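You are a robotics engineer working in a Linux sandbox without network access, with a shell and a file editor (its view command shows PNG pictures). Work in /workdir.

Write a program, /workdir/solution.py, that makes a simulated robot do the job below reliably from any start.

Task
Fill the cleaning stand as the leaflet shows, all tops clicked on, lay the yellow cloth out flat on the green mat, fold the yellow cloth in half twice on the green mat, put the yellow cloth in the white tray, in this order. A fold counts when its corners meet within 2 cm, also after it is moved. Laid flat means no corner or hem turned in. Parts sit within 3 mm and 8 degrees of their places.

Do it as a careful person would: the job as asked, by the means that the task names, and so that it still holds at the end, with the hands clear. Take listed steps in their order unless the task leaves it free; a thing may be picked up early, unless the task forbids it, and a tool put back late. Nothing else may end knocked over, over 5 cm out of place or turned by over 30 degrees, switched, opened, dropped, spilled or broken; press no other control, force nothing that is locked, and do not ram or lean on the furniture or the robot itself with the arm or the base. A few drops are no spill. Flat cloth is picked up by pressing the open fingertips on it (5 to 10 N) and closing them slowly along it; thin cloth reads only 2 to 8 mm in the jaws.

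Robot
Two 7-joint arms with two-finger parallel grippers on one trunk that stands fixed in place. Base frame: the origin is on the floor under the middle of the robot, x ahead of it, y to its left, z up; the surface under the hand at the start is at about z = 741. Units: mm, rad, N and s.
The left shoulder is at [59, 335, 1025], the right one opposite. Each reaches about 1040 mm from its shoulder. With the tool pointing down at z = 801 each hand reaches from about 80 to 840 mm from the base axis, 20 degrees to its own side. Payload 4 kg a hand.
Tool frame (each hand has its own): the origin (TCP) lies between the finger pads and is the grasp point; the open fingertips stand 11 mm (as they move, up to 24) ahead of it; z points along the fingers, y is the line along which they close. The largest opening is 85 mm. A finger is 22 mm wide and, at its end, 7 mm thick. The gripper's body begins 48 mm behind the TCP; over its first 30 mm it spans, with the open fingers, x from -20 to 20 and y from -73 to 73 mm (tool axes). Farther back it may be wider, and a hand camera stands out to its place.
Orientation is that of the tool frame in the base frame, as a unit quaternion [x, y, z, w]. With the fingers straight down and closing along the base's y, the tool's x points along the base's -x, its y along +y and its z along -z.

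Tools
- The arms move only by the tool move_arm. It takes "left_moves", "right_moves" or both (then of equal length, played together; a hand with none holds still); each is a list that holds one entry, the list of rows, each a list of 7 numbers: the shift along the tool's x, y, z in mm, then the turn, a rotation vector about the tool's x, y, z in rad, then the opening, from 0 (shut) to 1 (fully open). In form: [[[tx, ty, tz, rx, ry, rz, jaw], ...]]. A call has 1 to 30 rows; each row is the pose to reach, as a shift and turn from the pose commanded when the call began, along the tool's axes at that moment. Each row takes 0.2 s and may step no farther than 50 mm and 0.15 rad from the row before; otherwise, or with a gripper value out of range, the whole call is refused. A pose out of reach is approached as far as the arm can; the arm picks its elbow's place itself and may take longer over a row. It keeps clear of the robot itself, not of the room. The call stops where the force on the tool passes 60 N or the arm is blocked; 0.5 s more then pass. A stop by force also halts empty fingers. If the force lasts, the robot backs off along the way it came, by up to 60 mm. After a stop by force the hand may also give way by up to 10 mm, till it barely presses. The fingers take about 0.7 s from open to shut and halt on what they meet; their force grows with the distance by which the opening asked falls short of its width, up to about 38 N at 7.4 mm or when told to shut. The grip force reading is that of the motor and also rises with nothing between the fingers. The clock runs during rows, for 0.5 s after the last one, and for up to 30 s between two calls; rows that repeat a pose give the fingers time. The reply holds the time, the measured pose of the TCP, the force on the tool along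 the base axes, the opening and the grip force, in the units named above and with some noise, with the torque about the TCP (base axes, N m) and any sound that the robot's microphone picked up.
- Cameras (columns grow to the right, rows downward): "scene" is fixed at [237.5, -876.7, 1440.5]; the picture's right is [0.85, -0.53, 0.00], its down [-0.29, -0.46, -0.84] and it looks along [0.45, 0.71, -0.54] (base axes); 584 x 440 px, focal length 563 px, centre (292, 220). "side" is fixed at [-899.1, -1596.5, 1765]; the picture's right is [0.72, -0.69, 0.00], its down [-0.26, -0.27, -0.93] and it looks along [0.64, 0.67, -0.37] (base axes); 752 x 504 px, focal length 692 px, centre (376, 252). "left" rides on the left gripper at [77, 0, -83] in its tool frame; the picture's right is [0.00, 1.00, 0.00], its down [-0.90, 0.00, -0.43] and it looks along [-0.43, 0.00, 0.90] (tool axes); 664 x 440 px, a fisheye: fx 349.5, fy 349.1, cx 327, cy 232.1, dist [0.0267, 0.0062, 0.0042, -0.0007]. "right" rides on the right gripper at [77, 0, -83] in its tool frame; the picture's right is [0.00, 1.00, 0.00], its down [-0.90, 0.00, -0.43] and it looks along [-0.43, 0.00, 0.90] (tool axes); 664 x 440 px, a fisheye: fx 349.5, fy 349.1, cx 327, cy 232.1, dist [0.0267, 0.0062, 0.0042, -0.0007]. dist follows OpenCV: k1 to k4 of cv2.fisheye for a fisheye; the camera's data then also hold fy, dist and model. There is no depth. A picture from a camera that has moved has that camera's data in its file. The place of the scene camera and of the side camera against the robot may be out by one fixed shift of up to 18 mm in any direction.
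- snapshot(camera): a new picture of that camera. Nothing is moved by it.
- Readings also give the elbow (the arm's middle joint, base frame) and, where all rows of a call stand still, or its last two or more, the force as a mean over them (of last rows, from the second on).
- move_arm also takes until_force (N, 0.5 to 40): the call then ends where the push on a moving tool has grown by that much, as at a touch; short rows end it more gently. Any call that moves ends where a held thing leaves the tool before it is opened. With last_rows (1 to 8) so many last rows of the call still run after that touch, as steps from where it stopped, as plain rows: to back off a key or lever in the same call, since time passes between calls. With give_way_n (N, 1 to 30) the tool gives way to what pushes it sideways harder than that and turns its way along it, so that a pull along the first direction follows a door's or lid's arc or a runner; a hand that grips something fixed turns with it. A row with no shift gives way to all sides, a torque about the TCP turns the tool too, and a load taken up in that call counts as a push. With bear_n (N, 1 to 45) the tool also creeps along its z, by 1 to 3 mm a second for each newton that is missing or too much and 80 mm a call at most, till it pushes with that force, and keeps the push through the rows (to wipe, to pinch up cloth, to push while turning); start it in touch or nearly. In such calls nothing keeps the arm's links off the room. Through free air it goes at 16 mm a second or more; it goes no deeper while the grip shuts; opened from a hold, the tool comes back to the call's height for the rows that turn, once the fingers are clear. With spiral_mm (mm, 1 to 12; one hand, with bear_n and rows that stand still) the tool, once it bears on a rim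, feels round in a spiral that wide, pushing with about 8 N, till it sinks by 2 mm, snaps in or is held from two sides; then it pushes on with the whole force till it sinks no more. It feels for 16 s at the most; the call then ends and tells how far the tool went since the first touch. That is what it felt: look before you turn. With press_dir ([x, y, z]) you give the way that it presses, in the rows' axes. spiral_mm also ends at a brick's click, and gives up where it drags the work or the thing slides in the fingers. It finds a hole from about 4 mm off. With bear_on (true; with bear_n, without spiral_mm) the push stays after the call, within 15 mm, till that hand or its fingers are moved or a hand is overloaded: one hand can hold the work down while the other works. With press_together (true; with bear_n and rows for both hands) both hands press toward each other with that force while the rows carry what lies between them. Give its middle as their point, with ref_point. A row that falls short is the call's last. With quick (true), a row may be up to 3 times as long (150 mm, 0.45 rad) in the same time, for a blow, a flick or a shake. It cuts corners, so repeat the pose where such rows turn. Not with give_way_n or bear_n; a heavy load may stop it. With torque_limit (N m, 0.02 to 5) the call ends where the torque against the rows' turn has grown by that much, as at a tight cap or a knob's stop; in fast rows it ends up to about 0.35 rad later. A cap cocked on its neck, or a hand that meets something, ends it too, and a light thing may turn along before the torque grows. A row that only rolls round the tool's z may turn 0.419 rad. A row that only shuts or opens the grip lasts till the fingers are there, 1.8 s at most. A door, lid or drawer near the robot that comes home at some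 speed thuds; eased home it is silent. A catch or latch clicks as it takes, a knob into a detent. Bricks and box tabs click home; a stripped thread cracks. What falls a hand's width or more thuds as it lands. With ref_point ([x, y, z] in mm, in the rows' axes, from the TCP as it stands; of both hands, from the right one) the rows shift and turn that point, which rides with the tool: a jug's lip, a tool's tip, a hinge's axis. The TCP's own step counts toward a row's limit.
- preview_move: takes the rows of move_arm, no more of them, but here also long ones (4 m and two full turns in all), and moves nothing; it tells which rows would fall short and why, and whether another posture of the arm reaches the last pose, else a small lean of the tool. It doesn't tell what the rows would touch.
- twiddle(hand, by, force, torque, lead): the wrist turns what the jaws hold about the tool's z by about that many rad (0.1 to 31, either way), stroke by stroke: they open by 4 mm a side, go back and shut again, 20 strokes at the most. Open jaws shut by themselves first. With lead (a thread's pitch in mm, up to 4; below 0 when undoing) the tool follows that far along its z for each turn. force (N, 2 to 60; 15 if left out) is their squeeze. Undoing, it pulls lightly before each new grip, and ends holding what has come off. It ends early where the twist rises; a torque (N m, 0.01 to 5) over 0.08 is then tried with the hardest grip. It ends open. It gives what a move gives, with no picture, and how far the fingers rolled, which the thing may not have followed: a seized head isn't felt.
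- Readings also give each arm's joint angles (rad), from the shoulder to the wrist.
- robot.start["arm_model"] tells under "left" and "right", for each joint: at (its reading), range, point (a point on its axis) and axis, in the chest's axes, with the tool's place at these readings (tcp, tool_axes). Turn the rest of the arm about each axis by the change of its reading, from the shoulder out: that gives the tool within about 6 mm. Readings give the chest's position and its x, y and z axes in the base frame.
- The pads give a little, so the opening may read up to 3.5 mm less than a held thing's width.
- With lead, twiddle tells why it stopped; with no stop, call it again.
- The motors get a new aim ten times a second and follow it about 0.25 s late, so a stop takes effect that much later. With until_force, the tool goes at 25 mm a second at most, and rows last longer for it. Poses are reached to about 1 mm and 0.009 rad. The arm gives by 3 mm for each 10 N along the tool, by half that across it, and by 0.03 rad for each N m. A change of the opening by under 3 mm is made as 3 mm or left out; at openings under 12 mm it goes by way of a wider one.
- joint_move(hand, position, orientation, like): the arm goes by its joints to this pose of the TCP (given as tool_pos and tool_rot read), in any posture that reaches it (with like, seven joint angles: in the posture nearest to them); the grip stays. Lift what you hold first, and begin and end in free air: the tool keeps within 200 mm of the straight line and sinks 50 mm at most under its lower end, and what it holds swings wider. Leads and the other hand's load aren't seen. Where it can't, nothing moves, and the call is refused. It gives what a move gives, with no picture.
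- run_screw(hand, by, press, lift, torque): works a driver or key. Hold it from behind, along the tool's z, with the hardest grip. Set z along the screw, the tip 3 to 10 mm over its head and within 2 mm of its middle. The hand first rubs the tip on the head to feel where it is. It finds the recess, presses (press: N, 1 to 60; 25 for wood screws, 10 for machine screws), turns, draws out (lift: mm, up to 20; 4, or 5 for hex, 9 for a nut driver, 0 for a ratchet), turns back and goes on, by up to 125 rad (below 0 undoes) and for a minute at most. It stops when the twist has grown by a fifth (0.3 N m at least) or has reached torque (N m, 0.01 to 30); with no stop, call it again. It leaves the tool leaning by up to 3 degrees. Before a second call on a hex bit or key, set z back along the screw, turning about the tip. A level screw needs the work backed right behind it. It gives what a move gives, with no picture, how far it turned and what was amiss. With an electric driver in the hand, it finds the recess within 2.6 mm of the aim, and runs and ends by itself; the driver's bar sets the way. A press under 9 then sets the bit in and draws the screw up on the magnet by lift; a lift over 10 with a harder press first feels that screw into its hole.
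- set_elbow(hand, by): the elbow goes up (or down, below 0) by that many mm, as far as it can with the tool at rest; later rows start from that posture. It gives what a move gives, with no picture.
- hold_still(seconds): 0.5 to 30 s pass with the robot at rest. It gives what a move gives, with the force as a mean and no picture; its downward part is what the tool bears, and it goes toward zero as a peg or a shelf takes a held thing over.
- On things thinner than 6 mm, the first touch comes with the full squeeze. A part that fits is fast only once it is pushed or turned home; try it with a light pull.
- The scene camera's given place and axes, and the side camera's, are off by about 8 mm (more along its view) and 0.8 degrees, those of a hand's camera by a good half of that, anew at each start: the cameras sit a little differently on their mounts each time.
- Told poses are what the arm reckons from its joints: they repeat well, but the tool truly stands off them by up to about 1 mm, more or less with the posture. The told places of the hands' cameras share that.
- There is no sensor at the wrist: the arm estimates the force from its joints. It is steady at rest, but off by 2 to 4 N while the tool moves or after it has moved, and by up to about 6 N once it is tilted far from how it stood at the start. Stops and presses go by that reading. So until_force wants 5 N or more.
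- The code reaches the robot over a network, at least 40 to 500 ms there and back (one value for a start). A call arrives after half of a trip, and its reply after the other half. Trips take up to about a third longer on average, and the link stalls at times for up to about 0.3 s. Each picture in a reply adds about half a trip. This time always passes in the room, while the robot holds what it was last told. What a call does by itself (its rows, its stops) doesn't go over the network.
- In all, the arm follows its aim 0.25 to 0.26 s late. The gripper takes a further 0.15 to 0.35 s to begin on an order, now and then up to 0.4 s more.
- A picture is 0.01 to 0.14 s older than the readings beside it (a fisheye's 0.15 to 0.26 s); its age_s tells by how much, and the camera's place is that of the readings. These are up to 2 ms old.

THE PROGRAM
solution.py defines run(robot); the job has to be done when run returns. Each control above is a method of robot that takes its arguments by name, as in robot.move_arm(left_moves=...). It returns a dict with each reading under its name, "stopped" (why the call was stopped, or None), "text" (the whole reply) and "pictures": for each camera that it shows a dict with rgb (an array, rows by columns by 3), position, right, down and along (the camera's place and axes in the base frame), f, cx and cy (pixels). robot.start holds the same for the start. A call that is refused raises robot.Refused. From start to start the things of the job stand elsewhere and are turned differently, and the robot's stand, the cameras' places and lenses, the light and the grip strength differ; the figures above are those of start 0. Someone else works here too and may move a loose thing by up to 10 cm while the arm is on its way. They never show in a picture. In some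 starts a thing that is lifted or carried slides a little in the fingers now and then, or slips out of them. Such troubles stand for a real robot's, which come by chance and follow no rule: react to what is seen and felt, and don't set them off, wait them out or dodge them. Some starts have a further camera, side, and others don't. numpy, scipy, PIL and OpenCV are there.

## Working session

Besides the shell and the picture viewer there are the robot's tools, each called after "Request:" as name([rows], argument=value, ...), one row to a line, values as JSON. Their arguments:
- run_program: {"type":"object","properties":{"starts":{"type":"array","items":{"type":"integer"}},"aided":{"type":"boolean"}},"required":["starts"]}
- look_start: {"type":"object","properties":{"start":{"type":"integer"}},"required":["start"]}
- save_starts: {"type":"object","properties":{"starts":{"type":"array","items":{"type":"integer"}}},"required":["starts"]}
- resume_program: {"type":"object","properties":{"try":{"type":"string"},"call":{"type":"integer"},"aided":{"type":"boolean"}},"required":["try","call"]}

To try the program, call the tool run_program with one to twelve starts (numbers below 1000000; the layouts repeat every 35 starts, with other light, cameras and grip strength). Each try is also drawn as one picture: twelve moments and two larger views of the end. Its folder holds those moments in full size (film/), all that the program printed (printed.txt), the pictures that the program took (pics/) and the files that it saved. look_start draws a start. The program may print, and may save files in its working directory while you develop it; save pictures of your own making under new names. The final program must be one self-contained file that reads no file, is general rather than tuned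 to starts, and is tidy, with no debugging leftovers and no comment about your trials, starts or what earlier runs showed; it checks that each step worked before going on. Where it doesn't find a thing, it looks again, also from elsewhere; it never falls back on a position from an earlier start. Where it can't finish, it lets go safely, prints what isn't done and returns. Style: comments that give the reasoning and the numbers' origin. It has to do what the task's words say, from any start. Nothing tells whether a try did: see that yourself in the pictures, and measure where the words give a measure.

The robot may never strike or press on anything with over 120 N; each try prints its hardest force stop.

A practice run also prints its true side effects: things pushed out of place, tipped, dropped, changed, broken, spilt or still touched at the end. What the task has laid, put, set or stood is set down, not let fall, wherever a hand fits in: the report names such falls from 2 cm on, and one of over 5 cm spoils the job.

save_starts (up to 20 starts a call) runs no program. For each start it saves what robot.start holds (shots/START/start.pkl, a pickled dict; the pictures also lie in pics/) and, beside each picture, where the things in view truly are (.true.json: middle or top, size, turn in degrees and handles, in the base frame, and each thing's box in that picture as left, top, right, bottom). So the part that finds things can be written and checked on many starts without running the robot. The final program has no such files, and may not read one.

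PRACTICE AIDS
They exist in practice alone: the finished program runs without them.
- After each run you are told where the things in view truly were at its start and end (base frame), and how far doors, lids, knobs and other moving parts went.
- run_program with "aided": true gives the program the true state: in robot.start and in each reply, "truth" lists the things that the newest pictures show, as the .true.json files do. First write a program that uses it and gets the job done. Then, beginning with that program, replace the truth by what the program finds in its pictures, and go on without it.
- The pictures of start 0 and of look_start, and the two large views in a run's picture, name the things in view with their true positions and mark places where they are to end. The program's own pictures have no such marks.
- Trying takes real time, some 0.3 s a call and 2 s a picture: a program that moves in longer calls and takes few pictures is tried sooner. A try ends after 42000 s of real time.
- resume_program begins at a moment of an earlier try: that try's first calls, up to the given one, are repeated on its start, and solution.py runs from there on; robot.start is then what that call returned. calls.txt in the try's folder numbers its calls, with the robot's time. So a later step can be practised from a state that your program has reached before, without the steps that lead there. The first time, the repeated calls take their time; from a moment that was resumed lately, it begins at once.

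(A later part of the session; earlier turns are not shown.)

```bash
cd /workdir && cat dev/src/00_*.py dev/src/05_*.py dev/src/55_*.py dev/src/60_*.py
```

```text
"""Fill the cleaning stand, then spread, fold and put away the yellow cloth."""
import contextlib
import itertools

import cv2
import numpy as np
from scipy import ndimage
from scipy.optimize import least_squares
from scipy.spatial.transform import Rotation

HANDS = ("left", "right")
UP = np.array([0.0, 0.0, 1.0])
FULL_OPENING = 85.0


class Trouble(Exception):
    """A step did not go as planned; whoever catches this looks again and retries."""


# ---------------------------------------------------------------- geometry

def norm(v):
    return float(np.linalg.norm(v))


def unit(v):
    v = np.asarray(v, float)
    return v / np.maximum(np.linalg.norm(v, axis=-1, keepdims=True), 1e-9)


def wrap(angle):
    return (angle + np.pi) % (2 * np.pi) - np.pi


def heading(angle):
    return np.array([np.cos(angle), np.sin(angle), 0.0])


def bearing(v):
    return float(np.arctan2(v[1], v[0]))


def at_height(p, z):
    return np.array([p[0], p[1], z], float)


def turn(rotvec):
    return cv2.Rodrigues(np.asarray(rotvec, float))[0]


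def rotvec_of(rot):
    return Rotation.from_matrix(rot).as_rotvec()


def swing(a, b):
    """Rotation vector of the shortest turn that takes unit vector a to b."""
    axis = np.cross(a, b)
    return unit(axis) * np.arctan2(norm(axis), np.dot(a, b))


def tool_rot(yaw, lean=(0.0, 0.0, 0.0)):
    """Fingers down with the camera's side toward `yaw`, then tipped so that the
    fingers point toward the level vector `lean` by its length in rad."""
    x = heading(yaw)
    return turn(np.cross(lean, UP)) @ np.column_stack([x, np.cross(x, UP), -UP])


def pitched(yaw, pitch):
    """The tool tipped about the line along which it closes; above 0 the camera rises."""
    return tool_rot(yaw, pitch * heading(yaw))


def yaw_and_lean(rot):
    """The inverse of tool_rot."""
    tip = swing(-UP, rot[:, 2])
    return bearing(turn(-tip) @ rot[:, 0]), np.cross(UP, tip)



# ---------------------------------------------------------------- the gripper's shape

HAND_CAMERA = np.array([77.0, 0.0, -83.0])


def tip_ahead(opening):
    """How far the fingertips stand ahead of the TCP. The fingers swing on 57 mm links,
    which gives the stated 24 mm when nearly shut and 11 mm when wide open."""
    return 24 - 57.15 + np.sqrt(57.15 ** 2 - (opening / 2 - 5.8) ** 2)


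def finger_boxes(opening):
    """Boxes (lowest and highest corner, tool axes) round both pads, knuckles and links."""
    half, tip = opening / 2, tip_ahead(opening)
    one = np.array([[[-11, half, tip - 40], [11, half + 12, tip]],
                    [[-14, half, tip - 62], [14, half + 31, tip - 37]],
                    [[-20, 10, -100], [20, 62 + 0.3 * half, tip - 55]]])
    return np.vstack([one, np.sort(one * [1, -1, 1], axis=1)])


# The rest of the hand, measured with the other hand's camera: its body and wrist, the box
# on its back, the camera, and the module above the camera.
HAND_BOXES = np.array([[[-40, -40, -200], [40, 40, -95]], [[-48, -48, -330], [48, 48, -200]],
                       [[-55, -22, -120], [-30, 22, -84]], [[20, -17, -114], [98, 17, -82]],
                       [[30, -48, -168], [80, 48, -140]], [[-20, -35, -100], [20, 35, -48]]], float)


def box_corners(boxes):
    return np.array([list(itertools.product(*box.T)) for box in boxes])


def gap_to_boxes(points, boxes):
    """The least distance from any of the points to any of the boxes; below 0 inside."""
    beyond = np.maximum(boxes[:, 0] - points[:, None], points[:, None] - boxes[:, 1])
    gaps = np.linalg.norm(np.maximum(beyond, 0), axis=2) + np.minimum(beyond.max(axis=2), 0)
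    return float(gaps.min(initial=np.inf))


# ---------------------------------------------------------------- what is where on the bench

TOOL_FRAME = (np.zeros(3), np.eye(3))


class Bench:
    """The last known places of the stand and of the loose and the fitted parts."""

    def __init__(self, mat):
        self.mat, self.stand = mat, None
        self.loose, self.fitted = {}, set()
        self.placed = set()  # let go of in the stand, whether or not it stayed there

    def missing(self):
        return [shape for shape in (*BODIES, *TOPS) if shape not in self.fitted]

    def seat(self, shape):
        """The part where it belongs."""
        body, height = TOPS.get(shape, (shape, 0.0))[:2]
        return Part(shape, self.stand.hole(body) + UP * (height - HOLE_DEPTH))

    def parts(self, without=None):
        return [part for part in [*self.loose.values(), *map(self.seat, self.fitted)] if part.shape is not without]

    def cloud(self, without=None):
        return np.vstack([self.stand.cloud()] + [part.cloud() for part in self.parts(without)])

    def hand_corners(self, pose, opening):
        boxes = np.vstack([HAND_BOXES, finger_boxes(opening)])
        return self.mat.to_local(pose[0] + box_corners(boxes) @ pose[1].T)

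    def wall_gap(self, pose, opening):
        return WALL - self.hand_corners(pose, opening)[..., 1].max()

    def clearance(self, pose, opening, cloud, held=None):
        """How near the hand, and what it holds, come to the things, the wall and the leaflet."""
        pos, rot = pose
        boxes = np.vstack([HAND_BOXES, finger_boxes(opening)])
        corners = self.hand_corners(pose, opening)
        room = min(WALL - corners[..., 1].max(), corners[:len(HAND_BOXES), :, 2].min(),
                   np.maximum(LEAFLET - corners @ [1, 0, -0.2], -corners[..., 1]).min())  # it leans back, on the left
        if held:
            boxes = np.vstack([boxes, [[held.cloud().min(0), held.cloud().max(0)]]])
        return min(room, gap_to_boxes((cloud[np.linalg.norm(cloud - pos, axis=1) < 220] - pos) @ rot, boxes))

    def hidden(self, view, shape, place=None):
        """Pixels that say nothing about a part: the fingers, parts of its own colour,
        and whatever stands in front of its place."""
        reach = np.inf if place is None else norm((place - view.pos)[:2])
        clouds = [other.cloud() for other in self.parts(shape)
                  if shape is NOZZLE or other.shape.mark_paint in shape.paints
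                  or norm((other.middle - view.pos)[:2]) < reach + 3]
        if shape is NOZZLE:  # the stand's holes and flanks are dark too
            clouds.append(self.stand.cloud())
        return view.own_fingers() | view.covered_by(clouds)

    def search(self, shapes, views):
        """Look for these loose parts in turn; returns the weight of all the matches."""
        for shape in shapes:
            self.loose.pop(shape, None)
        total = 0.0
        for shape in shapes:
            part, weight = search_part(shape, views, [self.hidden(view, shape) for view in views], self.mat)
            if part:
                self.loose[shape], total = part, total + weight
        return total

    def survey(self, views):
        self.stand, quality = search_stand(views, self.mat)
        print('stand', quality, ERR(self.stand)) #DEV
        if quality < 0.45:
            raise Trouble("the cleaning stand is not in view")
        self.loose = {}
        self.fitted |= {shape for shape in self.placed - self.fitted if self.seen_seated(shape, views)}
        # A body and its cap have one colour and could pass for each other, so both orders are tried.
        for group in ([BULB], [SPRAY, SPRAY_CAP], [TUBE, SWAB_CAP], [BRUSH], [DROPPER_CAP], [GLUE], [NOZZLE]):
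            orders = itertools.permutations([shape for shape in group if shape not in self.fitted])
            readings = [(self.search(order, views), dict(self.loose)) for order in orders]
            self.loose = max(readings, key=lambda reading: reading[0])[1]
        print('SURVEY', [(s.name, ERR(p)) for s, p in self.loose.items() if BAD(p)], [s.name for s in BODIES + list(TOPS) if s not in self.loose and s not in self.fitted]) #DEV

    def sight(self, part, views, freedoms, floor=-np.inf, held=None):
        """A close look at a part that should be within a few mm of `part`."""
        unknown = [self.hidden(view, part.shape, part.middle) | view.covered_by([held.cloud()] if held else [])
                   for view in views]
        found, _, share = Matcher(part.shape, views, unknown, floor).settle(part, freedoms)
        print('sight', part.shape.name, found.middle - part.middle, 'share %.2f' % share, ERR(found)) #DEV
        return found if share > 0.5 and norm(found.middle - part.middle) < 12 else None

    def seen_seated(self, shape, views, held=None):
        return self.sight(self.seat(shape), views, np.eye(6)[:2], self.stand.top[2], held)

    def align_stand(self, places):
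        """Update the stand from where some of its holes, or the bodies in them, were seen."""
        def nudged(by):
            return Stand(self.stand.top + [by[0], by[1], 0], self.stand.yaw + by[2] / 100)

        def misfit(by):
            return np.concatenate([(nudged(by).hole(shape) - place)[:2] for shape, place in places.items()] + [0.1 * by])

        self.stand = nudged(least_squares(misfit, np.zeros(3), loss="soft_l1", f_scale=0.5).x)
        print('align', misfit(np.zeros(3))[:-3], ERR(self.stand)) #DEV

    def find_hole(self, body, view, held):
        blocked = view.own_fingers() | view.covered_by([part.cloud() for part in self.parts() + [held]])
        places = {shape: centre for shape, (_, radius) in HOLES.items() if shape not in self.fitted
                  and (centre := measure_hole(view, self.stand.hole(shape), radius, blocked)) is not None}
        if body not in places:
            raise Trouble("the stand is no longer where it was")
        self.align_stand(places)
        return places[body]

    def find_body(self, body, views):
        """Where a fitted body stands: it has 1 mm of play in its hole."""
        seen = {shape: self.seen_seated(shape, views) for shape in BODIES if shape in self.fitted}
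        if not seen[body]:
            raise Trouble(f"the {body.name} is no longer where it was")
        self.align_stand({shape: part.foot for shape, part in seen.items() if part})
        return seen[body].foot

    def free_spot(self, near):
        """A clear place on the mat to set a part down and take it anew."""
        cloud = self.cloud()[:, :2]
        spots = self.mat.to_base([[x, y, 0] for x in range(-140, -30, 25) for y in range(-60, 150, 25)])
        return max(spots, key=lambda spot: min(np.linalg.norm(cloud - spot[:2], axis=1).min(), 130)
                   - 0.1 * norm(spot - near))


# ---------------------------------------------------------------- filling the stand

# A quarter turn of a part between two grips is split unevenly: leaning by 35 degrees with
# the camera underneath, or by 55 with it on top, the hand stays 25 mm off the bench.
TIPPING = (np.radians(55), np.radians(-35))
FINGER_GAPS = (7.0, 3.5)  # on each side of a part while the fingers pass it: usual, and in a tight spot
HIGH = 210.0  # a height of the TCP from which the arm can swing freely over the filled stand


class Fitter:
    """Fills the stand with the left hand. A held part is kept in the tool's frame."""

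    hand = "left"

    def __init__(self, rig, bench):
        self.rig, self.bench, self.mat = rig, bench, bench.mat
        self.arm = rig.arms[self.hand]
        self.held, self.unclicked = None, set()
        self.tried = []  # the tool's axes in the grips that were begun since a part was last caught

    def in_hand(self):
        return self.held and self.held.carried(TOOL_FRAME, self.rig.pose(self.hand))

    def rise(self, height):
        """Go straight up until the TCP is at least that high above the bench."""
        pos, rot = self.rig.pose(self.hand)
        heights = [z for z in (self.mat.z + min(height, 160), self.mat.z + height) if z > pos[2] + 5]
        if heights:
            self.rig.travel({self.hand: [(self.arm.within_reach(at_height(pos, z), rot) if z > self.mat.z + 160
                                          else at_height(pos, z), rot) for z in heights]}, within=8)

    def survey(self, attempt=0):
        """Look at the left half of the bench from several sides, and differently each time."""
        self.rise(HIGH)
        views = []
        for x, y, yaw, pitch in ((-70, 320, -0.3, 0.25), (-50, 290, -1.57, 0.1), (-50, 340, -1.4, -0.35),
                                 (-70, 330, -2.2, -0.15), (-60, 60, -1.2, 0.1), (60, 150, -2.0, -0.2))[:6 if attempt else 4]:
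            target = self.mat.to_base([x, y, 0] + 30 * np.sign(attempt) * heading(2.4 * attempt))
            views.append(self.rig.look_at(self.hand, target, 360, pitched(self.mat.yaw + yaw, pitch)))
        self.bench.survey(views)

    def swing_over(self, pos, rot):
        self.rise(HIGH)
        off_wall = self.mat.rot[:, 1] * min(WALL - 130 - self.mat.to_local(pos)[1], 0)
        self.rig.swing_to(self.hand, at_height(pos + off_wall, self.mat.z + HIGH), rot)

    def way_across(self, pos, rot):
        """Up, across and down to a pose, as low as clears everything: less far to fall."""
        start, cloud, opening = self.rig.pose(self.hand), self.bench.cloud(), self.rig.opening(self.hand)
        shares = np.linspace(0, 1, 12 + int(norm(pos - start[0]) / 20))
        for z in max(start[0][2], pos[2]) + np.arange(0, 170, 10):
            ends = (at_height(start[0], z), start[1]), (at_height(pos, z), rot)
            # No height helps against the wall, so the need is no more than the wall leaves.
            if all(self.bench.clearance(pose, opening, cloud, self.held)
                   >= min(10, self.bench.clearance(pose, opening, cloud[:0]))
                   and not (self.held and self.held.carried(TOOL_FRAME, pose).lowest() < self.mat.z + 10)
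                   for pose in (self.arm.between(*ends, share) for share in shares)):
                break
        way = [self.arm.between(*ends, share) for share in np.linspace(0, 1, 6)[1:-1]]
        way = [(p + self.mat.rot[:, 1] * min(self.bench.wall_gap((p, r), opening) - 25, 0), r) for p, r in way]
        # The arm cuts corners unless it pauses at them.
        return [ends[0], ends[0], *way, ends[1], ends[1], (pos, rot)]

    def cross(self, pos, rot):
        route = {self.hand: self.way_across(pos, rot)}
        if not self.rig.spares_wall(self.rig.steps(route, 45.0)[self.hand], margin=25):
            self.swing_over(pos, rot)
            route = {self.hand: self.way_across(pos, rot)}
        self.rig.travel(route)

    def grip_pose(self, part, yaw, pitch, roll):
        shape = part.shape
        rot = turn(part.axis * roll) @ pitched(yaw, pitch)
        tipping = pitch in TIPPING
        if tipping:  # less deep, so that the pads' corners clear the bench after the turn too
            reach = shape.grip + 3
            tips = part.at(reach if rot[:, 2] @ part.axis < 0 else shape.height - reach)
        else:
            tips = part.at(shape.grip) if part.upright else part.at(shape.grip + 6) + 8 * rot[:, 2]
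        lowest = tips[2] - 11 * abs(rot[2, 0]) - (shape.radius + 14) * abs(rot[2, 1])
        way_out = rot[:, 0] / rot[2, 0] if tipping else UP
        tips = tips + way_out * max(self.mat.ground(tips) + 1.5 - lowest, 0)
        return tips - tip_ahead(2 * shape.radius) * rot[:, 2], rot

    def plan_grip(self, part):
        """The handiest grip that has room, as position, rotation and opening; None if there
        is none. One that lets a lying part be stood up is best."""
        if part.lying:
            to_foot = bearing(-part.axis)
            ways = [(to_foot + side * np.pi + skew, pitch, roll,
                     (0 if pitch in TIPPING else 3 + 3 * abs(pitch)) + 12 * abs(skew) + 20 * abs(roll))
                    for side in (0, 1) for pitch in (TIPPING[side], 0, -0.25, -0.45, 0.3)
                    for skew in (0, -0.3, 0.3) for roll in (0, -0.12, 0.12, -0.22, 0.22)]
        else:
            ways = [(self.mat.yaw - np.pi / 2 + off, pitch, 0, 1.5 * abs(off) + 10 * abs(pitch) * part.upright)
                    for off in np.arange(-0.8, 2.9, 0.2)
                    for pitch in ((0, -0.15, -0.3, -0.42, 0.2) if part.upright else TIPPING)]
        cloud, best = self.bench.cloud(part.shape), (-np.inf, None)
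        for yaw, pitch, roll, cost in sorted(ways, key=lambda way: way[3]):
            pos, rot = self.grip_pose(part, yaw, pitch, roll)
            cost += 20 * (sum(np.allclose(rot, other, atol=0.15) for other in self.tried) // 2)
            for gap in FINGER_GAPS:
                # Room is worth a unit of cost for each mm, up to 12 mm outside the fingers.
                if 12 + gap - cost <= best[0]:
                    continue
                opening = 2 * (part.shape.radius + gap)
                room = min(self.bench.clearance((pos + UP * height, rot), opening, cloud) for height in (0, 20, 45))
                worth = min(room, 12, 3 * room - 8) + gap - cost
                if room > 0 and worth > best[0] and all(self.rig.can_work_at(self.hand, pos + UP * height, rot)
                                                        for height in (0, 100)):
                    best = (worth, (pos, rot, opening))
                    note = (yaw, pitch, roll, room, gap) #DEV
        if best[1]: print('grip plan', np.array(note)) #DEV
        return best[1]

    def close_look(self, shape, pos, rot):
        """Look at a loose part from just above: it may have been moved meanwhile."""
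        part, cloud = self.bench.loose[shape], self.bench.cloud()
        pos = at_height(pos, part.cloud()[:, 2].max() + 50)
        while pos[2] < self.mat.z + HIGH and self.bench.clearance((pos, rot), self.rig.opening(self.hand), cloud) < 0:
            pos[2] += 15
        self.cross(pos, rot)
        view = self.rig.look(self.hand)
        seen = self.bench.sight(part, [view], sliding(part))
        if not seen:
            raise Trouble(f"the {shape.name} is no longer where it was")
        self.bench.loose[shape] = right_way_round(seen, view)
        return self.bench.loose[shape]

    def approach(self, shape):
        """Bring the hand over a loose part; returns the pose in which to grip it."""
        for _ in range(3):
            part = self.bench.loose[shape]
            if not (grip := self.plan_grip(part)):
                break
            pos, rot, self.rig.jaws[self.hand] = grip
            self.tried.append(rot)
            self.swing_over(pos, rot)
            if shape in CAPS and part.lying and rot[2, 0] < -0.5:  # the camera would see neither end
                yaw = yaw_and_lean(rot)[0]
                self.close_look(shape, pos + 25 * heading(yaw), tool_rot(yaw))
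            seen = self.close_look(shape, pos, rot)
            if seen.axis @ part.axis > 0.98:
                return pos + seen.at(shape.grip + 6) - part.at(shape.grip + 6), rot
        raise Trouble(f"there is no way to grip the {shape.name}")

    def pick(self, shape):
        rig, hand, width = self.rig, self.hand, 2 * shape.radius
        pos, rot = self.approach(shape)
        rig.go(hand, at_height(pos, rig.pos(hand)[2] - 15), rot)
        if rig.feel(hand, pos, rot, force=8, stride=5):
            print('touched at', rig.pos(hand) - pos, rig.force(hand)) #DEV
            if rig.pos(hand)[2] > pos[2] + 3:
                raise Trouble(f"the hand met something on its way to the {shape.name}")
            rig.go(hand, rig.pos(hand) + UP, rot)
        rig.fingers([hand], [width + 4, width + 1, 0, 0])
        print('closed', rig.opening(hand)) #DEV
        if abs(rig.opening(hand) - (width - 1)) > 3.5:
            raise Trouble(f"the fingers did not close on the {shape.name}")
        # Closing centres the part between the pads and lines it up with them.
        local = self.bench.loose.pop(shape).carried(rig.pose(hand), TOOL_FRAME)
        self.held, self.tried = Part(shape, local.foot * [1, 0, 1], unit(local.axis * [1, 0, 1])), []

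    def slide_in_hand(self, view):
        """How far the held part appears to have slid along the pads. From the camera's
        slant, sinking looks the same, so this only tells whether the grip is as planned."""
        shape, part, (x, y, _) = self.held.shape, self.in_hand(), view.tool_rot.T
        freedoms = [np.r_[x, 0, 0, 0]]
        if shape not in (*CAPS, GLUE):  # these show too short a stretch of paint to tell a tilt
            freedoms.append(np.r_[0, 0, 0, y * 2 / shape.height])
        seen, _, share = Matcher(shape, [view], [view.own_fingers() & (shape is NOZZLE)]).settle(part, freedoms)
        print('in hand', shape.name, '%.1f foot %.1f' % ((seen.middle - part.middle) @ x, (seen.foot - part.foot) @ x), '%.1f deg share %.2f' % (np.degrees(swing(part.axis, seen.axis) @ y), share), ERR(part)) #DEV
        return (seen.foot - part.foot) @ x if share > 0.4 else np.inf

    def check_hold(self):
        if self.rig.opening(self.hand) < 3:
            name, self.held = self.held.shape.name, None
            raise Trouble(f"the {name} slipped out of the fingers")

    def upright_pitch(self):
        """The tool's pitch at which the held part stands upright."""
        return np.arctan2(self.held.axis[0], -self.held.axis[2])

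    def let_go(self):
        self.held = None
        opening = self.rig.opening(self.hand)
        self.rig.fingers([self.hand], [opening + 4, opening + 14])

    def set_down(self):
        """Put the held part on the mat: upright if this grip allows it, else lying so that
        the next grip will."""
        rig, hand, shape = self.rig, self.hand, self.held.shape
        spot = self.bench.free_spot(rig.pos(hand))
        pitch = self.upright_pitch()
        if not TIPPING[1] - 0.15 < pitch < TIPPING[0] + 0.15:
            pitch -= np.sign(pitch) * (np.pi / 2 - shape.rest_pitch)
        # The hand leans across the arm, where it needs no extra reach.
        rot = pitched(self.arm.outward(spot) - np.pi / 2, np.clip(pitch, TIPPING[1] - 0.15, TIPPING[0] + 0.1))
        part = self.held.carried(TOOL_FRAME, (np.zeros(3), rot))
        pos = spot - at_height(part.middle, part.lowest())
        self.cross(pos + 12 * UP, rot)
        self.check_hold()
        rig.feel(hand, pos - 10 * UP, rot, stride=2)
        print('set down at', rig.pos(hand) - pos) #DEV
        part = self.in_hand()
        self.bench.loose[shape] = (Part(shape, part.foot) if part.upright else part).resting_on(self.mat.z)
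        self.let_go()
        self.rise(HIGH)

    def look_into_stand(self, shape):
        """Views of a part's place from both sides, past its neighbours."""
        stand, seat, views = self.bench.stand, self.bench.seat(shape).foot, []
        along = heading(stand.yaw)
        self.rig.jaws[self.hand] = FULL_OPENING
        self.swing_over(seat, tool_rot(stand.yaw))
        for side in (-1, 1):
            place = at_height(seat + 55 * side * np.cross(UP, along) + 10 * along, self.mat.z + 165)
            self.rig.go(self.hand, self.arm.within_reach(place, tool_rot(stand.yaw)), within=20)
            views.append(self.rig.look(self.hand))
        return views

    def push_from_above(self, shape, foot):
        """For a top too tight for the pads' friction: the shut fingertips press on a cap's lid,
        or on the nozzle's cone just above its shoulder. Tells whether the top clicked."""
        rig, hand, clicks = self.rig, self.hand, self.rig.clicks
        rot = tool_rot(self.bench.stand.yaw)
        home = foot + UP * ((15 if shape is NOZZLE else shape.height) + tip_ahead(0))
        rig.go(hand, home + 30 * UP, rot, within=1)
        rig.go(hand, home + (TOPS[shape][2] + 4) * UP, rot, within=1)
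        rig.fingers([hand], [0])
        rig.feel(hand, home - 3 * UP, rot, stride=3)
        rig.press(hand, 54, home[2] - 4)  # push fits take 45 N at most; the robot stops at 60
        self.let_go()
        self.rise(HIGH)
        return rig.clicks > clicks

    def fit(self, place):
        """Put the held part into its hole, or onto its body, which stands at `place`."""
        rig, hand, bench, shape = self.rig, self.hand, self.bench, self.held.shape
        body, height, tight = TOPS.get(shape, (shape, shape.height - HOLE_DEPTH, 0.0))
        entry = UP * (body.height - height)
        # The fingers close across the stand, and the camera looks from its narrow end.
        rot = pitched(bench.stand.yaw, self.upright_pitch())
        to_tcp = -rot @ self.held.foot
        beside = -45 * np.cross(UP, heading(bench.stand.yaw))
        self.cross(bench.seat(shape).foot + entry + 15 * UP + to_tcp + beside, rot)
        self.check_hold()
        view = rig.look(hand)
        if abs(self.slide_in_hand(view)) > 3:
            raise Trouble(f"the {shape.name} has slid in the fingers")
        if shape in TOPS:
            seen = bench.seen_seated(body, [view], self.in_hand())
            if not seen or norm((seen.foot - place)[:2]) > 6:
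                raise Trouble(f"the {body.name} is no longer where it was")
        else:
            place = bench.find_hole(body, view, self.in_hand())
        home = at_height(place, bench.seat(shape).foot[2]) + to_tcp
        rig.travel({hand: [(home + entry + 15 * UP, rot)] * 2 + [(home + entry + 7 * UP, rot)]}, within=0.6)
        rig.look(hand); print('above', ERR(self.in_hand()), TRUE(shape), TRUE(body), place) #DEV
        clicks = rig.clicks
        for force in (6, 10):  # a graze, or the force reading's own error, may stop the first
            rig.feel(hand, home - 6 * UP, rot, force, stride=3)
            print('touch', rig.pos(hand) - home, rig.state.get('heard')) #DEV
            self.check_hold()
            if rig.pos(hand)[2] < home[2] + tight + 2.5:
                break
        else:
            raise Trouble(f"the {shape.name} caught on its way in")
        if shape in TOPS and rig.clicks == clicks:
            rig.press(hand, 48, home[2] - 2.5)
        self.let_go()
        bench.placed.add(shape)
        bench.fitted.add(shape)
        if shape in TOPS and rig.clicks == clicks:
            self.unclicked.add(shape)
            if self.push_from_above(shape, home - to_tcp):
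                self.unclicked.remove(shape)
        self.rise(HIGH)
        self.confirm(shape, [rig.look(hand)])
        print('placed', TRUE(shape), TRUE(body)) #DEV

    def confirm(self, shape, views):
        """See that a part is in its place, with a closer look if these views don't show it."""
        bench = self.bench
        part = bench.seen_seated(shape, views) or bench.seen_seated(shape, self.look_into_stand(shape))
        if not part:
            bench.fitted.remove(shape)
            self.unclicked.discard(shape)
            raise Trouble(f"the {shape.name} is not in its place")
        return part

    def inspect(self):
        """A last look at the whole stand; a top in its place vouches for the body under it."""
        views = self.look_into_stand(GLUE)
        for shape in (BRUSH, *TOPS):
            part = self.confirm(shape, views)
            if shape in self.unclicked:
                self.rig.jaws[self.hand] = 2 * shape.radius
                self.swing_over(part.foot, tool_rot(self.bench.stand.yaw))
                if not self.push_from_above(shape, part.foot):
                    raise Trouble(f"the {shape.name} has not clicked on")
                self.unclicked.remove(shape)
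        self.rise(HIGH)

    def put_in_place(self, shape):
        """One go at a part: fit it if it stands, else bring it a step nearer to standing."""
        bench = self.bench
        if shape not in bench.loose:
            raise Trouble(f"the {shape.name} is not in view")
        part, place = bench.loose[shape], None
        if not self.plan_grip(part):  # hemmed in, so its nearest neighbour has to make way
            others = [other for other in bench.loose.values() if other is not part and self.plan_grip(other)]
            self.pick(min(others, key=lambda other: norm(other.middle - part.middle), default=part).shape)
            self.set_down()
            return
        if shape in TOPS and part.upright:
            place = bench.find_body(TOPS[shape][0], self.look_into_stand(shape))
        self.pick(shape)
        if abs(self.upright_pitch()) < 0.5:
            self.fit(place)
        else:
            self.set_down()

    def recover(self, attempt):
        """Put down whatever is held, get clear, and look at everything again."""
        if self.held and self.rig.opening(self.hand) > 3:
            self.rise(min(self.rig.pos(self.hand)[2] - self.mat.z + 40, HIGH))
            self.set_down()
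        self.held = None
        if self.rig.jaws[self.hand] == 0:
            self.let_go()
        self.survey(attempt)

    def fill(self):
        setbacks, lost = [], True
        # Nine parts of up to three grips each, and some to spare for slips.
        for _ in range(45):
            try:
                if lost:
                    self.recover(len(setbacks))
                    lost = False
                if not (missing := self.bench.missing()):
                    return self.inspect()
                print('=====', missing[0].name, len(setbacks), self.rig.state['time_s']) #DEV
                self.put_in_place(missing[0])
            except Trouble as trouble:
                print('TROUBLE', trouble) #DEV
                setbacks, lost = setbacks + [str(trouble)], True
                if setbacks.count(str(trouble)) > 5:
                    raise
        raise Trouble("the stand takes too many tries")
```

```bash
cd /workdir && cat dev/src/75_*.py dev/src/90_*.py
```

```text
# ---------------------------------------------------------------- handling cloth

SIDES = {"left": 1, "right": -1}
AHEAD, LEFT = heading(0), heading(np.pi / 2)
SIDEWAYS = 1.35  # the pitch of a hand that reaches for hanging cloth
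LAYER = 0.9  # the cloth's thickness under a fingertip
THINNEST = 0.5  # empty jaws read less
TWO_LAYERS, EIGHT_LAYERS = 3.0, 5.0  # openings that hold them with about 3 and 13 N; crushed, they would pucker
PINCH = 50.0  # the fingers gather this much cloth; less gives no fold that they can hold


def park(rig, hand):
    rig.jaws[hand] = FULL_OPENING
    rig.swing_to(hand, [300, 300, 1030] if hand == "left" else [400, -450, 1030], tool_rot(0))


def park_both(rig):
    for hand in sorted(HANDS, key=lambda hand: rig.pos(hand)[0]):
        with contextlib.suppress(Trouble):
            park(rig, hand)


class ClothHands:
    """Pinches, carries and lays cloth. Places are those of the shut fingertips, and
    they and all yaws are in the mat's axes."""

    def __init__(self, rig, bench):
        self.rig, self.bench, self.mat = rig, bench, bench.mat
        self.holding = set()
        self.tray = None  # its middle and yaw

    def pose(self, tips, rot):
        """The tool's pose with the fingertips' lowest edge at the height of `tips`."""
        return self.mat.to_base(tips) - tip_ahead(0) * rot[:, 2] + UP * (10 * abs(rot[2, 0]) + 7 * abs(rot[2, 1])), rot

    def tips(self, hand):
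        pos, rot = self.rig.pose(hand)
        return (pos - self.pose(np.zeros(3), rot)[0]) @ self.mat.rot

    def yaw(self, hand):
        return yaw_and_lean(self.rig.rot(hand))[0] - self.mat.yaw

    def reaching(self, hand, tips, rot):
        """That pose, with the fingers tipped away from the shoulder as far as the reach demands."""
        arm = self.rig.arms[hand]
        axis = np.cross(heading(arm.outward(self.mat.to_base(tips))), UP)
        for lean in np.arange(0, 1.2, 0.02):
            pose = self.pose(tips, turn(axis * lean) @ rot)
            if arm.spare_reach(*pose) > 10 + min(tips[2] / 10, 20):
                break
        return pose

    def pinch_pose(self, hand, middle, yaws, rim_gap=40, pitch=0.0):
        """A pose with both fingertips on the cloth, at the first of these yaws that will do.
        For more reach the hand may only tip about the line along which it closes."""
        if abs(square_radius(middle, *self.tray) - TRAY / 2) < rim_gap:
            raise Trouble("the tray's rim is in the way")
        for tip, yaw in itertools.product((0, -0.1, 0.1, -0.2, 0.2, -0.3, 0.3, -0.45, 0.45, 0.6, 0.75, 0.9), yaws):
            pos, rot = self.pose(middle, pitched(self.mat.yaw + yaw, pitch + tip))
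            if (self.bench.clearance((pos, rot), PINCH, self.bench.cloud()) > 5
                    and all(self.rig.can_work_at(hand, pos + height * UP, rot) for height in (0, 70))):
                return pos, rot
        raise Trouble("the cloth is out of reach")

    def see(self, place, whole=True, hand="right"):
        """Look down on the cloth; it is looked for all along the bench if it is not at `place`."""
        elsewhere = [(-30, -60, 0), (-60, -370, 0), (-60, 200, 0), (120, -250, 0)]
        for attempt in range(8):
            target = self.mat.to_base(place)
            pitch = np.interp(target[0], [760, 1000], [0.25, 0.8])  # far places can only be seen aslant
            view = self.rig.look_at(hand, target, 435 + 10 * attempt, pitched(self.mat.yaw, pitch), 0.23)
            try:
                patch = Patch(view, self.mat)
            except Trouble:
                place = elsewhere[attempt % 4]
                continue
            print('patch', patch.whole, '%.2f' % (patch.area / CLOTH ** 2), 'box', np.round(patch.box()[2:]), patch.side_lengths().round(), np.array([c.flaw for c in patch.four_corners()]).round(1)); CLOTH_(self.mat, snap=False) #DEV
            if patch.whole or not whole:
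                return patch
            place = patch.middle
        raise Trouble("the yellow cloth is not in view")

    def approach(self, patch, poses, seen_within, opening=PINCH):
        """Bring open hands over their poses, and see that the cloth has not been moved meanwhile."""
        rig, middle = self.rig, np.mean([pos for pos, _ in poses.values()], axis=0)
        for hand, (pos, rot) in sorted(poses.items(), reverse=True):
            rig.jaws[hand] = opening
            rig.swing_to(hand, pos + 160 * UP + 60 * unit(pos - middle), rot, ASIDE[hand] * (len(poses) > 1))
        rig.travel({hand: [(pos + 70 * UP, rot)] for hand, (pos, rot) in poses.items()})
        if seen_within and not all(patch.still_there(rig.look(hand), at_height(self.tips(hand), 0), seen_within)
                                   for hand in poses):
            raise Trouble("the cloth is no longer where it was")

    def touch(self, hand, pos, rot):
        self.rig.go(hand, pos + 30 * UP, rot)
        self.rig.feel(hand, pos - 24 * UP, rot, stride=5)
        print('felt', hand, self.tips(hand), 'pitch %.2f' % rot[2, 0]) #DEV

    def gather(self, poses):
        """Press the open fingertips on the cloth and close them slowly along it.
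        Of layers that lie flat on each other, this takes the top one alone."""
        rig = self.rig
        for hand, pose in poses.items():
            self.touch(hand, *pose)
        rig.fingers(poses, [PINCH, PINCH, *np.linspace(PINCH, 0, 15), 0, 0, 0], bear_n=7)
        print('pinched', *[(hand, rig.opening(hand), self.tips(hand)[2].round(1)) for hand in poses]); [rig.look(hand) for hand in poses] #DEV
        self.holding |= set(poses)
        self.check_hold()

    def pinch(self, patch, poses, seen_within=190):
        self.approach(patch, poses, seen_within)
        self.gather(poses)

    def pinch_corner(self, patch, corner, inward, pitch):
        """A pinch that takes all four layers of the folded cloth: one finger pins them down
        inside the corner, and the other, lower by their thickness, sweeps in along the mat."""
        rig, opening, way = self.rig, PINCH + 12, self.mat.rot @ inward
        pos, rot = self.pinch_pose("right", corner + (PINCH - opening / 2) * inward, [bearing(inward) - np.pi / 2], 32, pitch)

        def rolled(jaw):
            """The tool's axes at that opening, and the way from the pinning fingertip to the TCP."""
            axes = turn(np.cross(way, UP) * 4 * LAYER / max(jaw + 7, 26)) @ rot  # a fingertip is 7 mm thick
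            return axes, -axes @ [0, np.copysign(jaw / 2, way @ axes[:, 1]), tip_ahead(opening)]

        axes, arm = rolled(opening)
        pose = pos + tip_ahead(opening) * (rot - axes)[:, 2], axes
        self.approach(patch, {"right": pose}, 150, opening)
        self.touch("right", *pose)
        pin, jaws = rig.pos("right") - arm, np.pad(np.linspace(opening, EIGHT_LAYERS, 18), (2, 3), "edge")
        rig.send({"right": [(*rig.row_to("right", pin + rolled(jaw)[1], rolled(jaw)[0]), jaw) for jaw in jaws]}, bear_n=9)
        print('edge pinched', self.rig.opening('right'), self.tips('right'), corner + PINCH * inward); self.rig.look('right'); CLOTH_(self.mat, snap=False) #DEV
        self.holding.add("right")
        self.check_hold()

    def shut_on(self, hand):
        """Close the fingers without pressing on anything; tells whether they caught cloth."""
        jaw = self.rig.jaws[hand]
        self.rig.fingers([hand], [*np.linspace(jaw, 0, 8), 0, 0, 0])
        print('shut', hand, self.tips(hand), self.rig.opening(hand)); self.rig.look(hand) #DEV
        if self.rig.opening(hand) > THINNEST:
            self.holding.add(hand)
        else:
            self.rig.fingers([hand], [jaw])
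        return hand in self.holding

    def take_lowest_corner(self, hand, holder):
        """Take what hangs lowest from the other hand: that can only be a corner. The hand
        comes from the side with its camera underneath, which looks level at a pitch of 1.1."""
        rig, side, top, widths = self.rig, SIDES[hand], self.tips(holder), {}
        outward, yaw = side * self.mat.rot @ LEFT, self.mat.yaw + side * np.pi / 2
        rig.jaws[hand] = FULL_OPENING
        rig.swing_to(hand, self.mat.to_base(at_height(top, 265)) + 190 * outward, pitched(yaw, -1.1))
        # The corner has to hang edge on, or the fingers would only push it away.
        for spin in side * np.array([-1.6, -0.9, -0.2, 0.5]):
            self.carry({holder: [(top, spin, 0)] * 3})
            widths[spin] = np.ptp(hanging_tip([rig.look(hand)], self.mat, top, depth=0)[:, 0])
            if widths[spin] < 42:
                break
        self.carry({holder: [(top, min(widths, key=widths.get), 0)]})
        height, views = hanging_tip([rig.look(hand)], self.mat, top, depth=0)[:, 2].min(), []
        for x, y in ((-110, 150), (90, 150), (0, 130)):
            rig.go(hand, self.mat.to_base(at_height(top, height + 50) + x * AHEAD) + y * outward, within=10)
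            views.append(rig.look(hand))
        tip = hanging_tip(views, self.mat, top)
        grip = at_height(tip.mean(axis=0), max(tip[:, 2].min() + 26, 105))  # the camera stays off the bench
        print('lowest', hand, np.round(list(widths.values())), height, grip); CLOTH_(self.mat, 'hanging', False) #DEV
        rot = pitched(yaw, -SIDEWAYS)
        pos = self.mat.to_base(grip) - 5 * rot[:, 2]
        rig.jaws[hand] = 70
        rig.travel({hand: [(pos + 90 * outward, rot), (pos, rot)]}, stride=15)
        if not self.shut_on(hand):
            rig.go(hand, pos + 140 * outward, within=10)
        return hand in self.holding

    def hand_over(self, hand):
        """The other hand hangs the cloth up, this one takes its lowest corner, and the two come level."""
        holder, side = min(set(HANDS) - {hand}), SIDES[hand]
        if hand in self.holding:
            self.release([hand])
        self.carry({holder: [(at_height(self.mat.to_local([530, -15 - 115 * side, 0]), 480), -side * np.pi / 2, 0)]})
        if not any(self.take_lowest_corner(hand, holder) for _ in range(3)):
            raise Trouble("the fingers miss the hanging corner")
        middle, half, _ = self.grips()
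        angles = np.linspace(0.3, np.pi / 2, 5)
        spokes = [(half - 8) * (side * np.sin(angle) * LEFT - np.cos(angle) * UP) for angle in angles]
        least_pitch = 0.7 * (half < 100)  # upright, the hands can't come closer than 170 mm
        print('chord', 2 * half) #DEV
        self.carry({hand: [(middle + spoke, side * np.pi / 2, -max(SIDEWAYS * np.cos(angle), least_pitch))
                           for spoke, angle in zip(spokes, angles)],
                    holder: [(middle - spoke, yaw, 0)
                             for spoke, yaw in zip(spokes, np.linspace(self.yaw(holder), -side * np.pi / 2, 5))]})

    def has_hold(self):
        return all(self.rig.opening(hand) > THINNEST and self.rig.squeeze(hand) > 0.6 for hand in self.holding)

    def check_hold(self):
        if not self.has_hold():
            raise Trouble("the cloth is not in the fingers")

    def tighten(self):
        """For a light grip. The jaws may lag, miss the opening by 1 mm, or at first squeeze hard and then grip anew."""
        rig = self.rig
        for step, hand in itertools.product((0, 0.5, 0.5, 0, 0.5, 0, 0), sorted(self.holding)):
            if not 2.8 < rig.squeeze(hand) < 22:
                rig.fingers([hand], [rig.jaws[hand] - step * (rig.squeeze(hand) < 22)] * 8)
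                print('tighten', hand, self.rig.jaws[hand], self.rig.opening(hand), self.rig.squeeze(hand)) #DEV
        self.check_hold()

    def carry(self, paths, stride=30):
        """Move the hands together, each through its list of (tips, yaw, pitch)."""
        self.rig.travel({hand: [self.reaching(hand, tips, pitched(self.mat.yaw + yaw, pitch)) for tips, yaw, pitch in path]
                         for hand, path in paths.items()}, within=8, stride=stride)
        self.check_hold()

    def grips(self):
        """The middle between the hands that hold, half their distance, and the yaw that they face."""
        left, right = (self.tips(hand if hand in self.holding else min(self.holding)) for hand in HANDS)
        return (left + right) / 2, norm(left - right) / 2, bearing(across(right - left))

    def carry_abreast(self, path, half, stride=30, left_lower=0.0):
        """Both hands, 2 * half apart, take their middle through a list of (place, yaw)."""
        paths = {}
        for hand, side in SIDES.items():
            askew = wrap(self.yaw(hand) - self.grips()[2])  # on the way, the pads come in line with the cloth
            turns = np.linspace(askew, np.copysign(np.pi / 2, askew), len(path))
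            drops = [left_lower * (side > 0)] * (len(path) - 1) + [0]
            paths[hand] = [(place + side * half * across(heading(yaw)) - drop * UP, yaw + own, 0)
                           for (place, yaw), own, drop in zip(path, turns, drops)]
        self.carry(paths, stride)

    def widen(self, half):
        """Draw the hands apart till they are 2 * half apart, or the cloth is taut."""
        _, apart, yaw = self.grips()

        def routes(run):
            return {hand: [(self.rig.pos(hand) + side * run * across(heading(self.mat.yaw + yaw)), self.rig.rot(hand))]
                    for hand, side in SIDES.items()}

        if half > apart + 3 and self.rig.play(routes(half - apart), stride=3, until_force=7):
            self.rig.travel(routes(-6), within=8)
        print('widen', half, apart, self.grips()[1]) #DEV
        self.check_hold()

    def release(self, hands, opening=45):
        self.holding -= set(hands)
        self.rig.fingers(hands, [15, opening, opening])
        self.lift(hands)

    def lift(self, hands):
        """Draw the fingers back along themselves, then rise clear of all that stands on the bench."""
        routes = {}
        for hand in hands:
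            pos, rot = self.rig.pose(hand)
            pos = pos - 45 * rot[:, 2]
            routes[hand] = [(self.rig.arms[hand].within_reach(own, rot), rot)
                            for own in (pos, at_height(pos, max(pos[2], self.mat.centre[2] + 195)))]
        if self.rig.play(routes, stride=30):  # the robot also stops where cloth parts from open fingers
            self.rig.travel({hand: own[-1:] for hand, own in routes.items()}, within=60, stride=30)

    def slide(self, ways, moves, spin=0.0, **options):
        """Move hands from where they are, each along its way and turning by `spin`, through (run, rise, opening)."""
        self.holding = set()
        self.rig.send({hand: [(*[run * self.mat.rot @ way + rise * UP, run * spin * UP] @ self.rig.rot(hand), jaw)
                              for run, rise, jaw in moves] for hand, way in ways.items()}, **options)
        print('slid', *[(self.tips(h).round(), self.rig.force(h)) for h in ways], self.rig.state['stopped']) #DEV
        self.lift(ways)

    def iron(self, patch, corner):
        """Take a pucker out of a corner: one hand presses on it, and the other, which
        presses harder on the cloth's middle, draws it out from under those fingers."""
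        way = unit(patch.middle - corner.tip)
        presser, hand = sorted(HANDS, key=lambda hand: SIDES[hand] * way[1])
        poses = {hand: self.pose(corner.tip + 230 * way, self.pinch_pose(hand, corner.tip + 305 * way, [0])[1]),
                 presser: self.pinch_pose(presser, corner.tip + 20 * way, [0], 15)}
        self.approach(patch, poses, 0, 0)
        for own, pose in poses.items():
            self.touch(own, *pose)
        self.rig.fingers([presser], [0] * 8, bear_n=5, bear_on=True)
        self.slide({hand: way}, [(run, 0, 0) for run in (0, 0, *np.linspace(0, 75, 20))], bear_n=20)
        self.lift([presser])

    def keep_one_hold(self):
        """After a mishap: one hand keeps what it has, and the other gets clear. Tells whether one had anything."""
        keepers = [hand for hand in sorted(self.holding) if self.rig.opening(hand) > THINNEST]
        if keepers:
            other = min(set(HANDS) - {keepers[0]})
            self.release([other])
            park(self.rig, other)
        return bool(keepers)

    def let_go(self):
        """After a mishap: set the cloth down if it still hangs from a hand, and get both hands clear."""
        rig = self.rig
        keepers = [hand for hand in HANDS if rig.jaws[hand] == 0 and rig.opening(hand) > THINNEST
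                   and (self.tips(hand)[2] > 130 or self.tips(hand)[0] < BENCH_FRONT + 40)][-1:]
        self.holding = set()
        for hand in sorted(HANDS, key=keepers.count):
            with contextlib.suppress(Trouble):
                if hand in keepers:
                    spot = np.array([-60, 60 * SIDES[hand] - 60, 0])
                    rig.play({hand: [(rig.pos(hand) + max(200 - self.tips(hand)[2], 0) * UP, rig.rot(hand))]})
                    rig.swing_to(hand, *self.pose(at_height(spot, 250), pitched(self.mat.yaw + SIDES[hand], 0)))
                    self.carry({hand: [(at_height(spot, 50), SIDES[hand], 0)]})
            with contextlib.suppress(Trouble):
                self.release([hand])
                if keepers:
                    park(rig, hand)
        park_both(rig)


def laying_path(end, way, hang, drag):
    """Places through which cloth that hangs that far down is laid out behind the hands.
    The start is shallow, so that the hem is dragged out by `drag` mm rather than tucked under."""
    start = at_height(end - way * (hang - end[2] + drag), hang + 15)
    return [start + 40 * UP, start, start + way * (drag + 50) - 60 * UP, end]

# ---------------------------------------------------------------- the whole job

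def survey_mat(rig, x, y):
    """Look for the mat round that place, and calibrate both hand cameras on it from several sides."""
    bench_z = 741.0  # as given; the fit finds the true height
    park(rig, "right")
    mat = rough_mat([rig.look_at("left", np.array([x, y, bench_z]), 420, pitched(-0.6, 0.3))], bench_z)
    views = []
    for hand, side in (("left", 1), ("right", -1)):
        for distance, yaw, lean in ((370, -2.2, 0.2), (290, -1.2, 0.35), (390, 0, 0.1), (250, 0, 0.4), (330, 1.2, 0.1)):
            target = mat.centre + [-40, 50 * side, 0]
            out = rig.arms[hand].outward(target)
            views.append(rig.look_at(hand, target, distance, tool_rot(out + side * yaw, lean * heading(out))))
            mat = rough_mat(views, bench_z) if len(views) > 2 else mat
        park(rig, hand)
    mat, rig.mounts = calibrate(views, mat)
    rig.wall_y = min(mat.to_base([x, WALL, 0])[1] for x in (-450, -150))
    # The left hand does the fine work: close views of one edge pin its camera down at that range.
    edge = mat.to_base([-mat.half, 0, 0])
    for yaw in (2.0, 0.0, -2.0):
        rig.swing_to("left", edge + 170 * UP, tool_rot(rig.arms["left"].outward(edge) + yaw))
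        rig.go("left", edge + 65 * UP)
        views.append(rig.look("left"))
        rig.go("left", edge + 170 * UP, within=10)
    mat, rig.mounts = calibrate(views, mat)
    print('mat', mat.centre, np.degrees(mat.yaw), mat.half * 2, *[m * [1, 1, 1, 57, 57, 57, 100] for m in rig.mounts.values()], np.median(abs(calibrate.fit.fun))); SAVE(mat, rig.mounts) #DEV
    return mat


def find_mat(rig):
    """First straight ahead, then elsewhere on the bench."""
    for x, y in ((600, 0), (620, 200), (600, -180), (760, 60)):
        with contextlib.suppress(Trouble):
            return survey_mat(rig, x, y)
    raise Trouble("the green mat is not in view")


def run(robot):
    rig = Rig(robot)
    to_do = ["fill the cleaning stand", "spread, fold and put away the yellow cloth"]
    try:
        bench = Bench(find_mat(rig))
        Fitter(rig, bench).fill()
        to_do.pop(0)
        print('STAND DONE') #DEV
        Folder(rig, bench).finish()
        print("Done.")
    except Trouble as trouble:
        print(f"Not done: {'; '.join(to_do)}. Reason: {trouble}.")
    park_both(rig)
```

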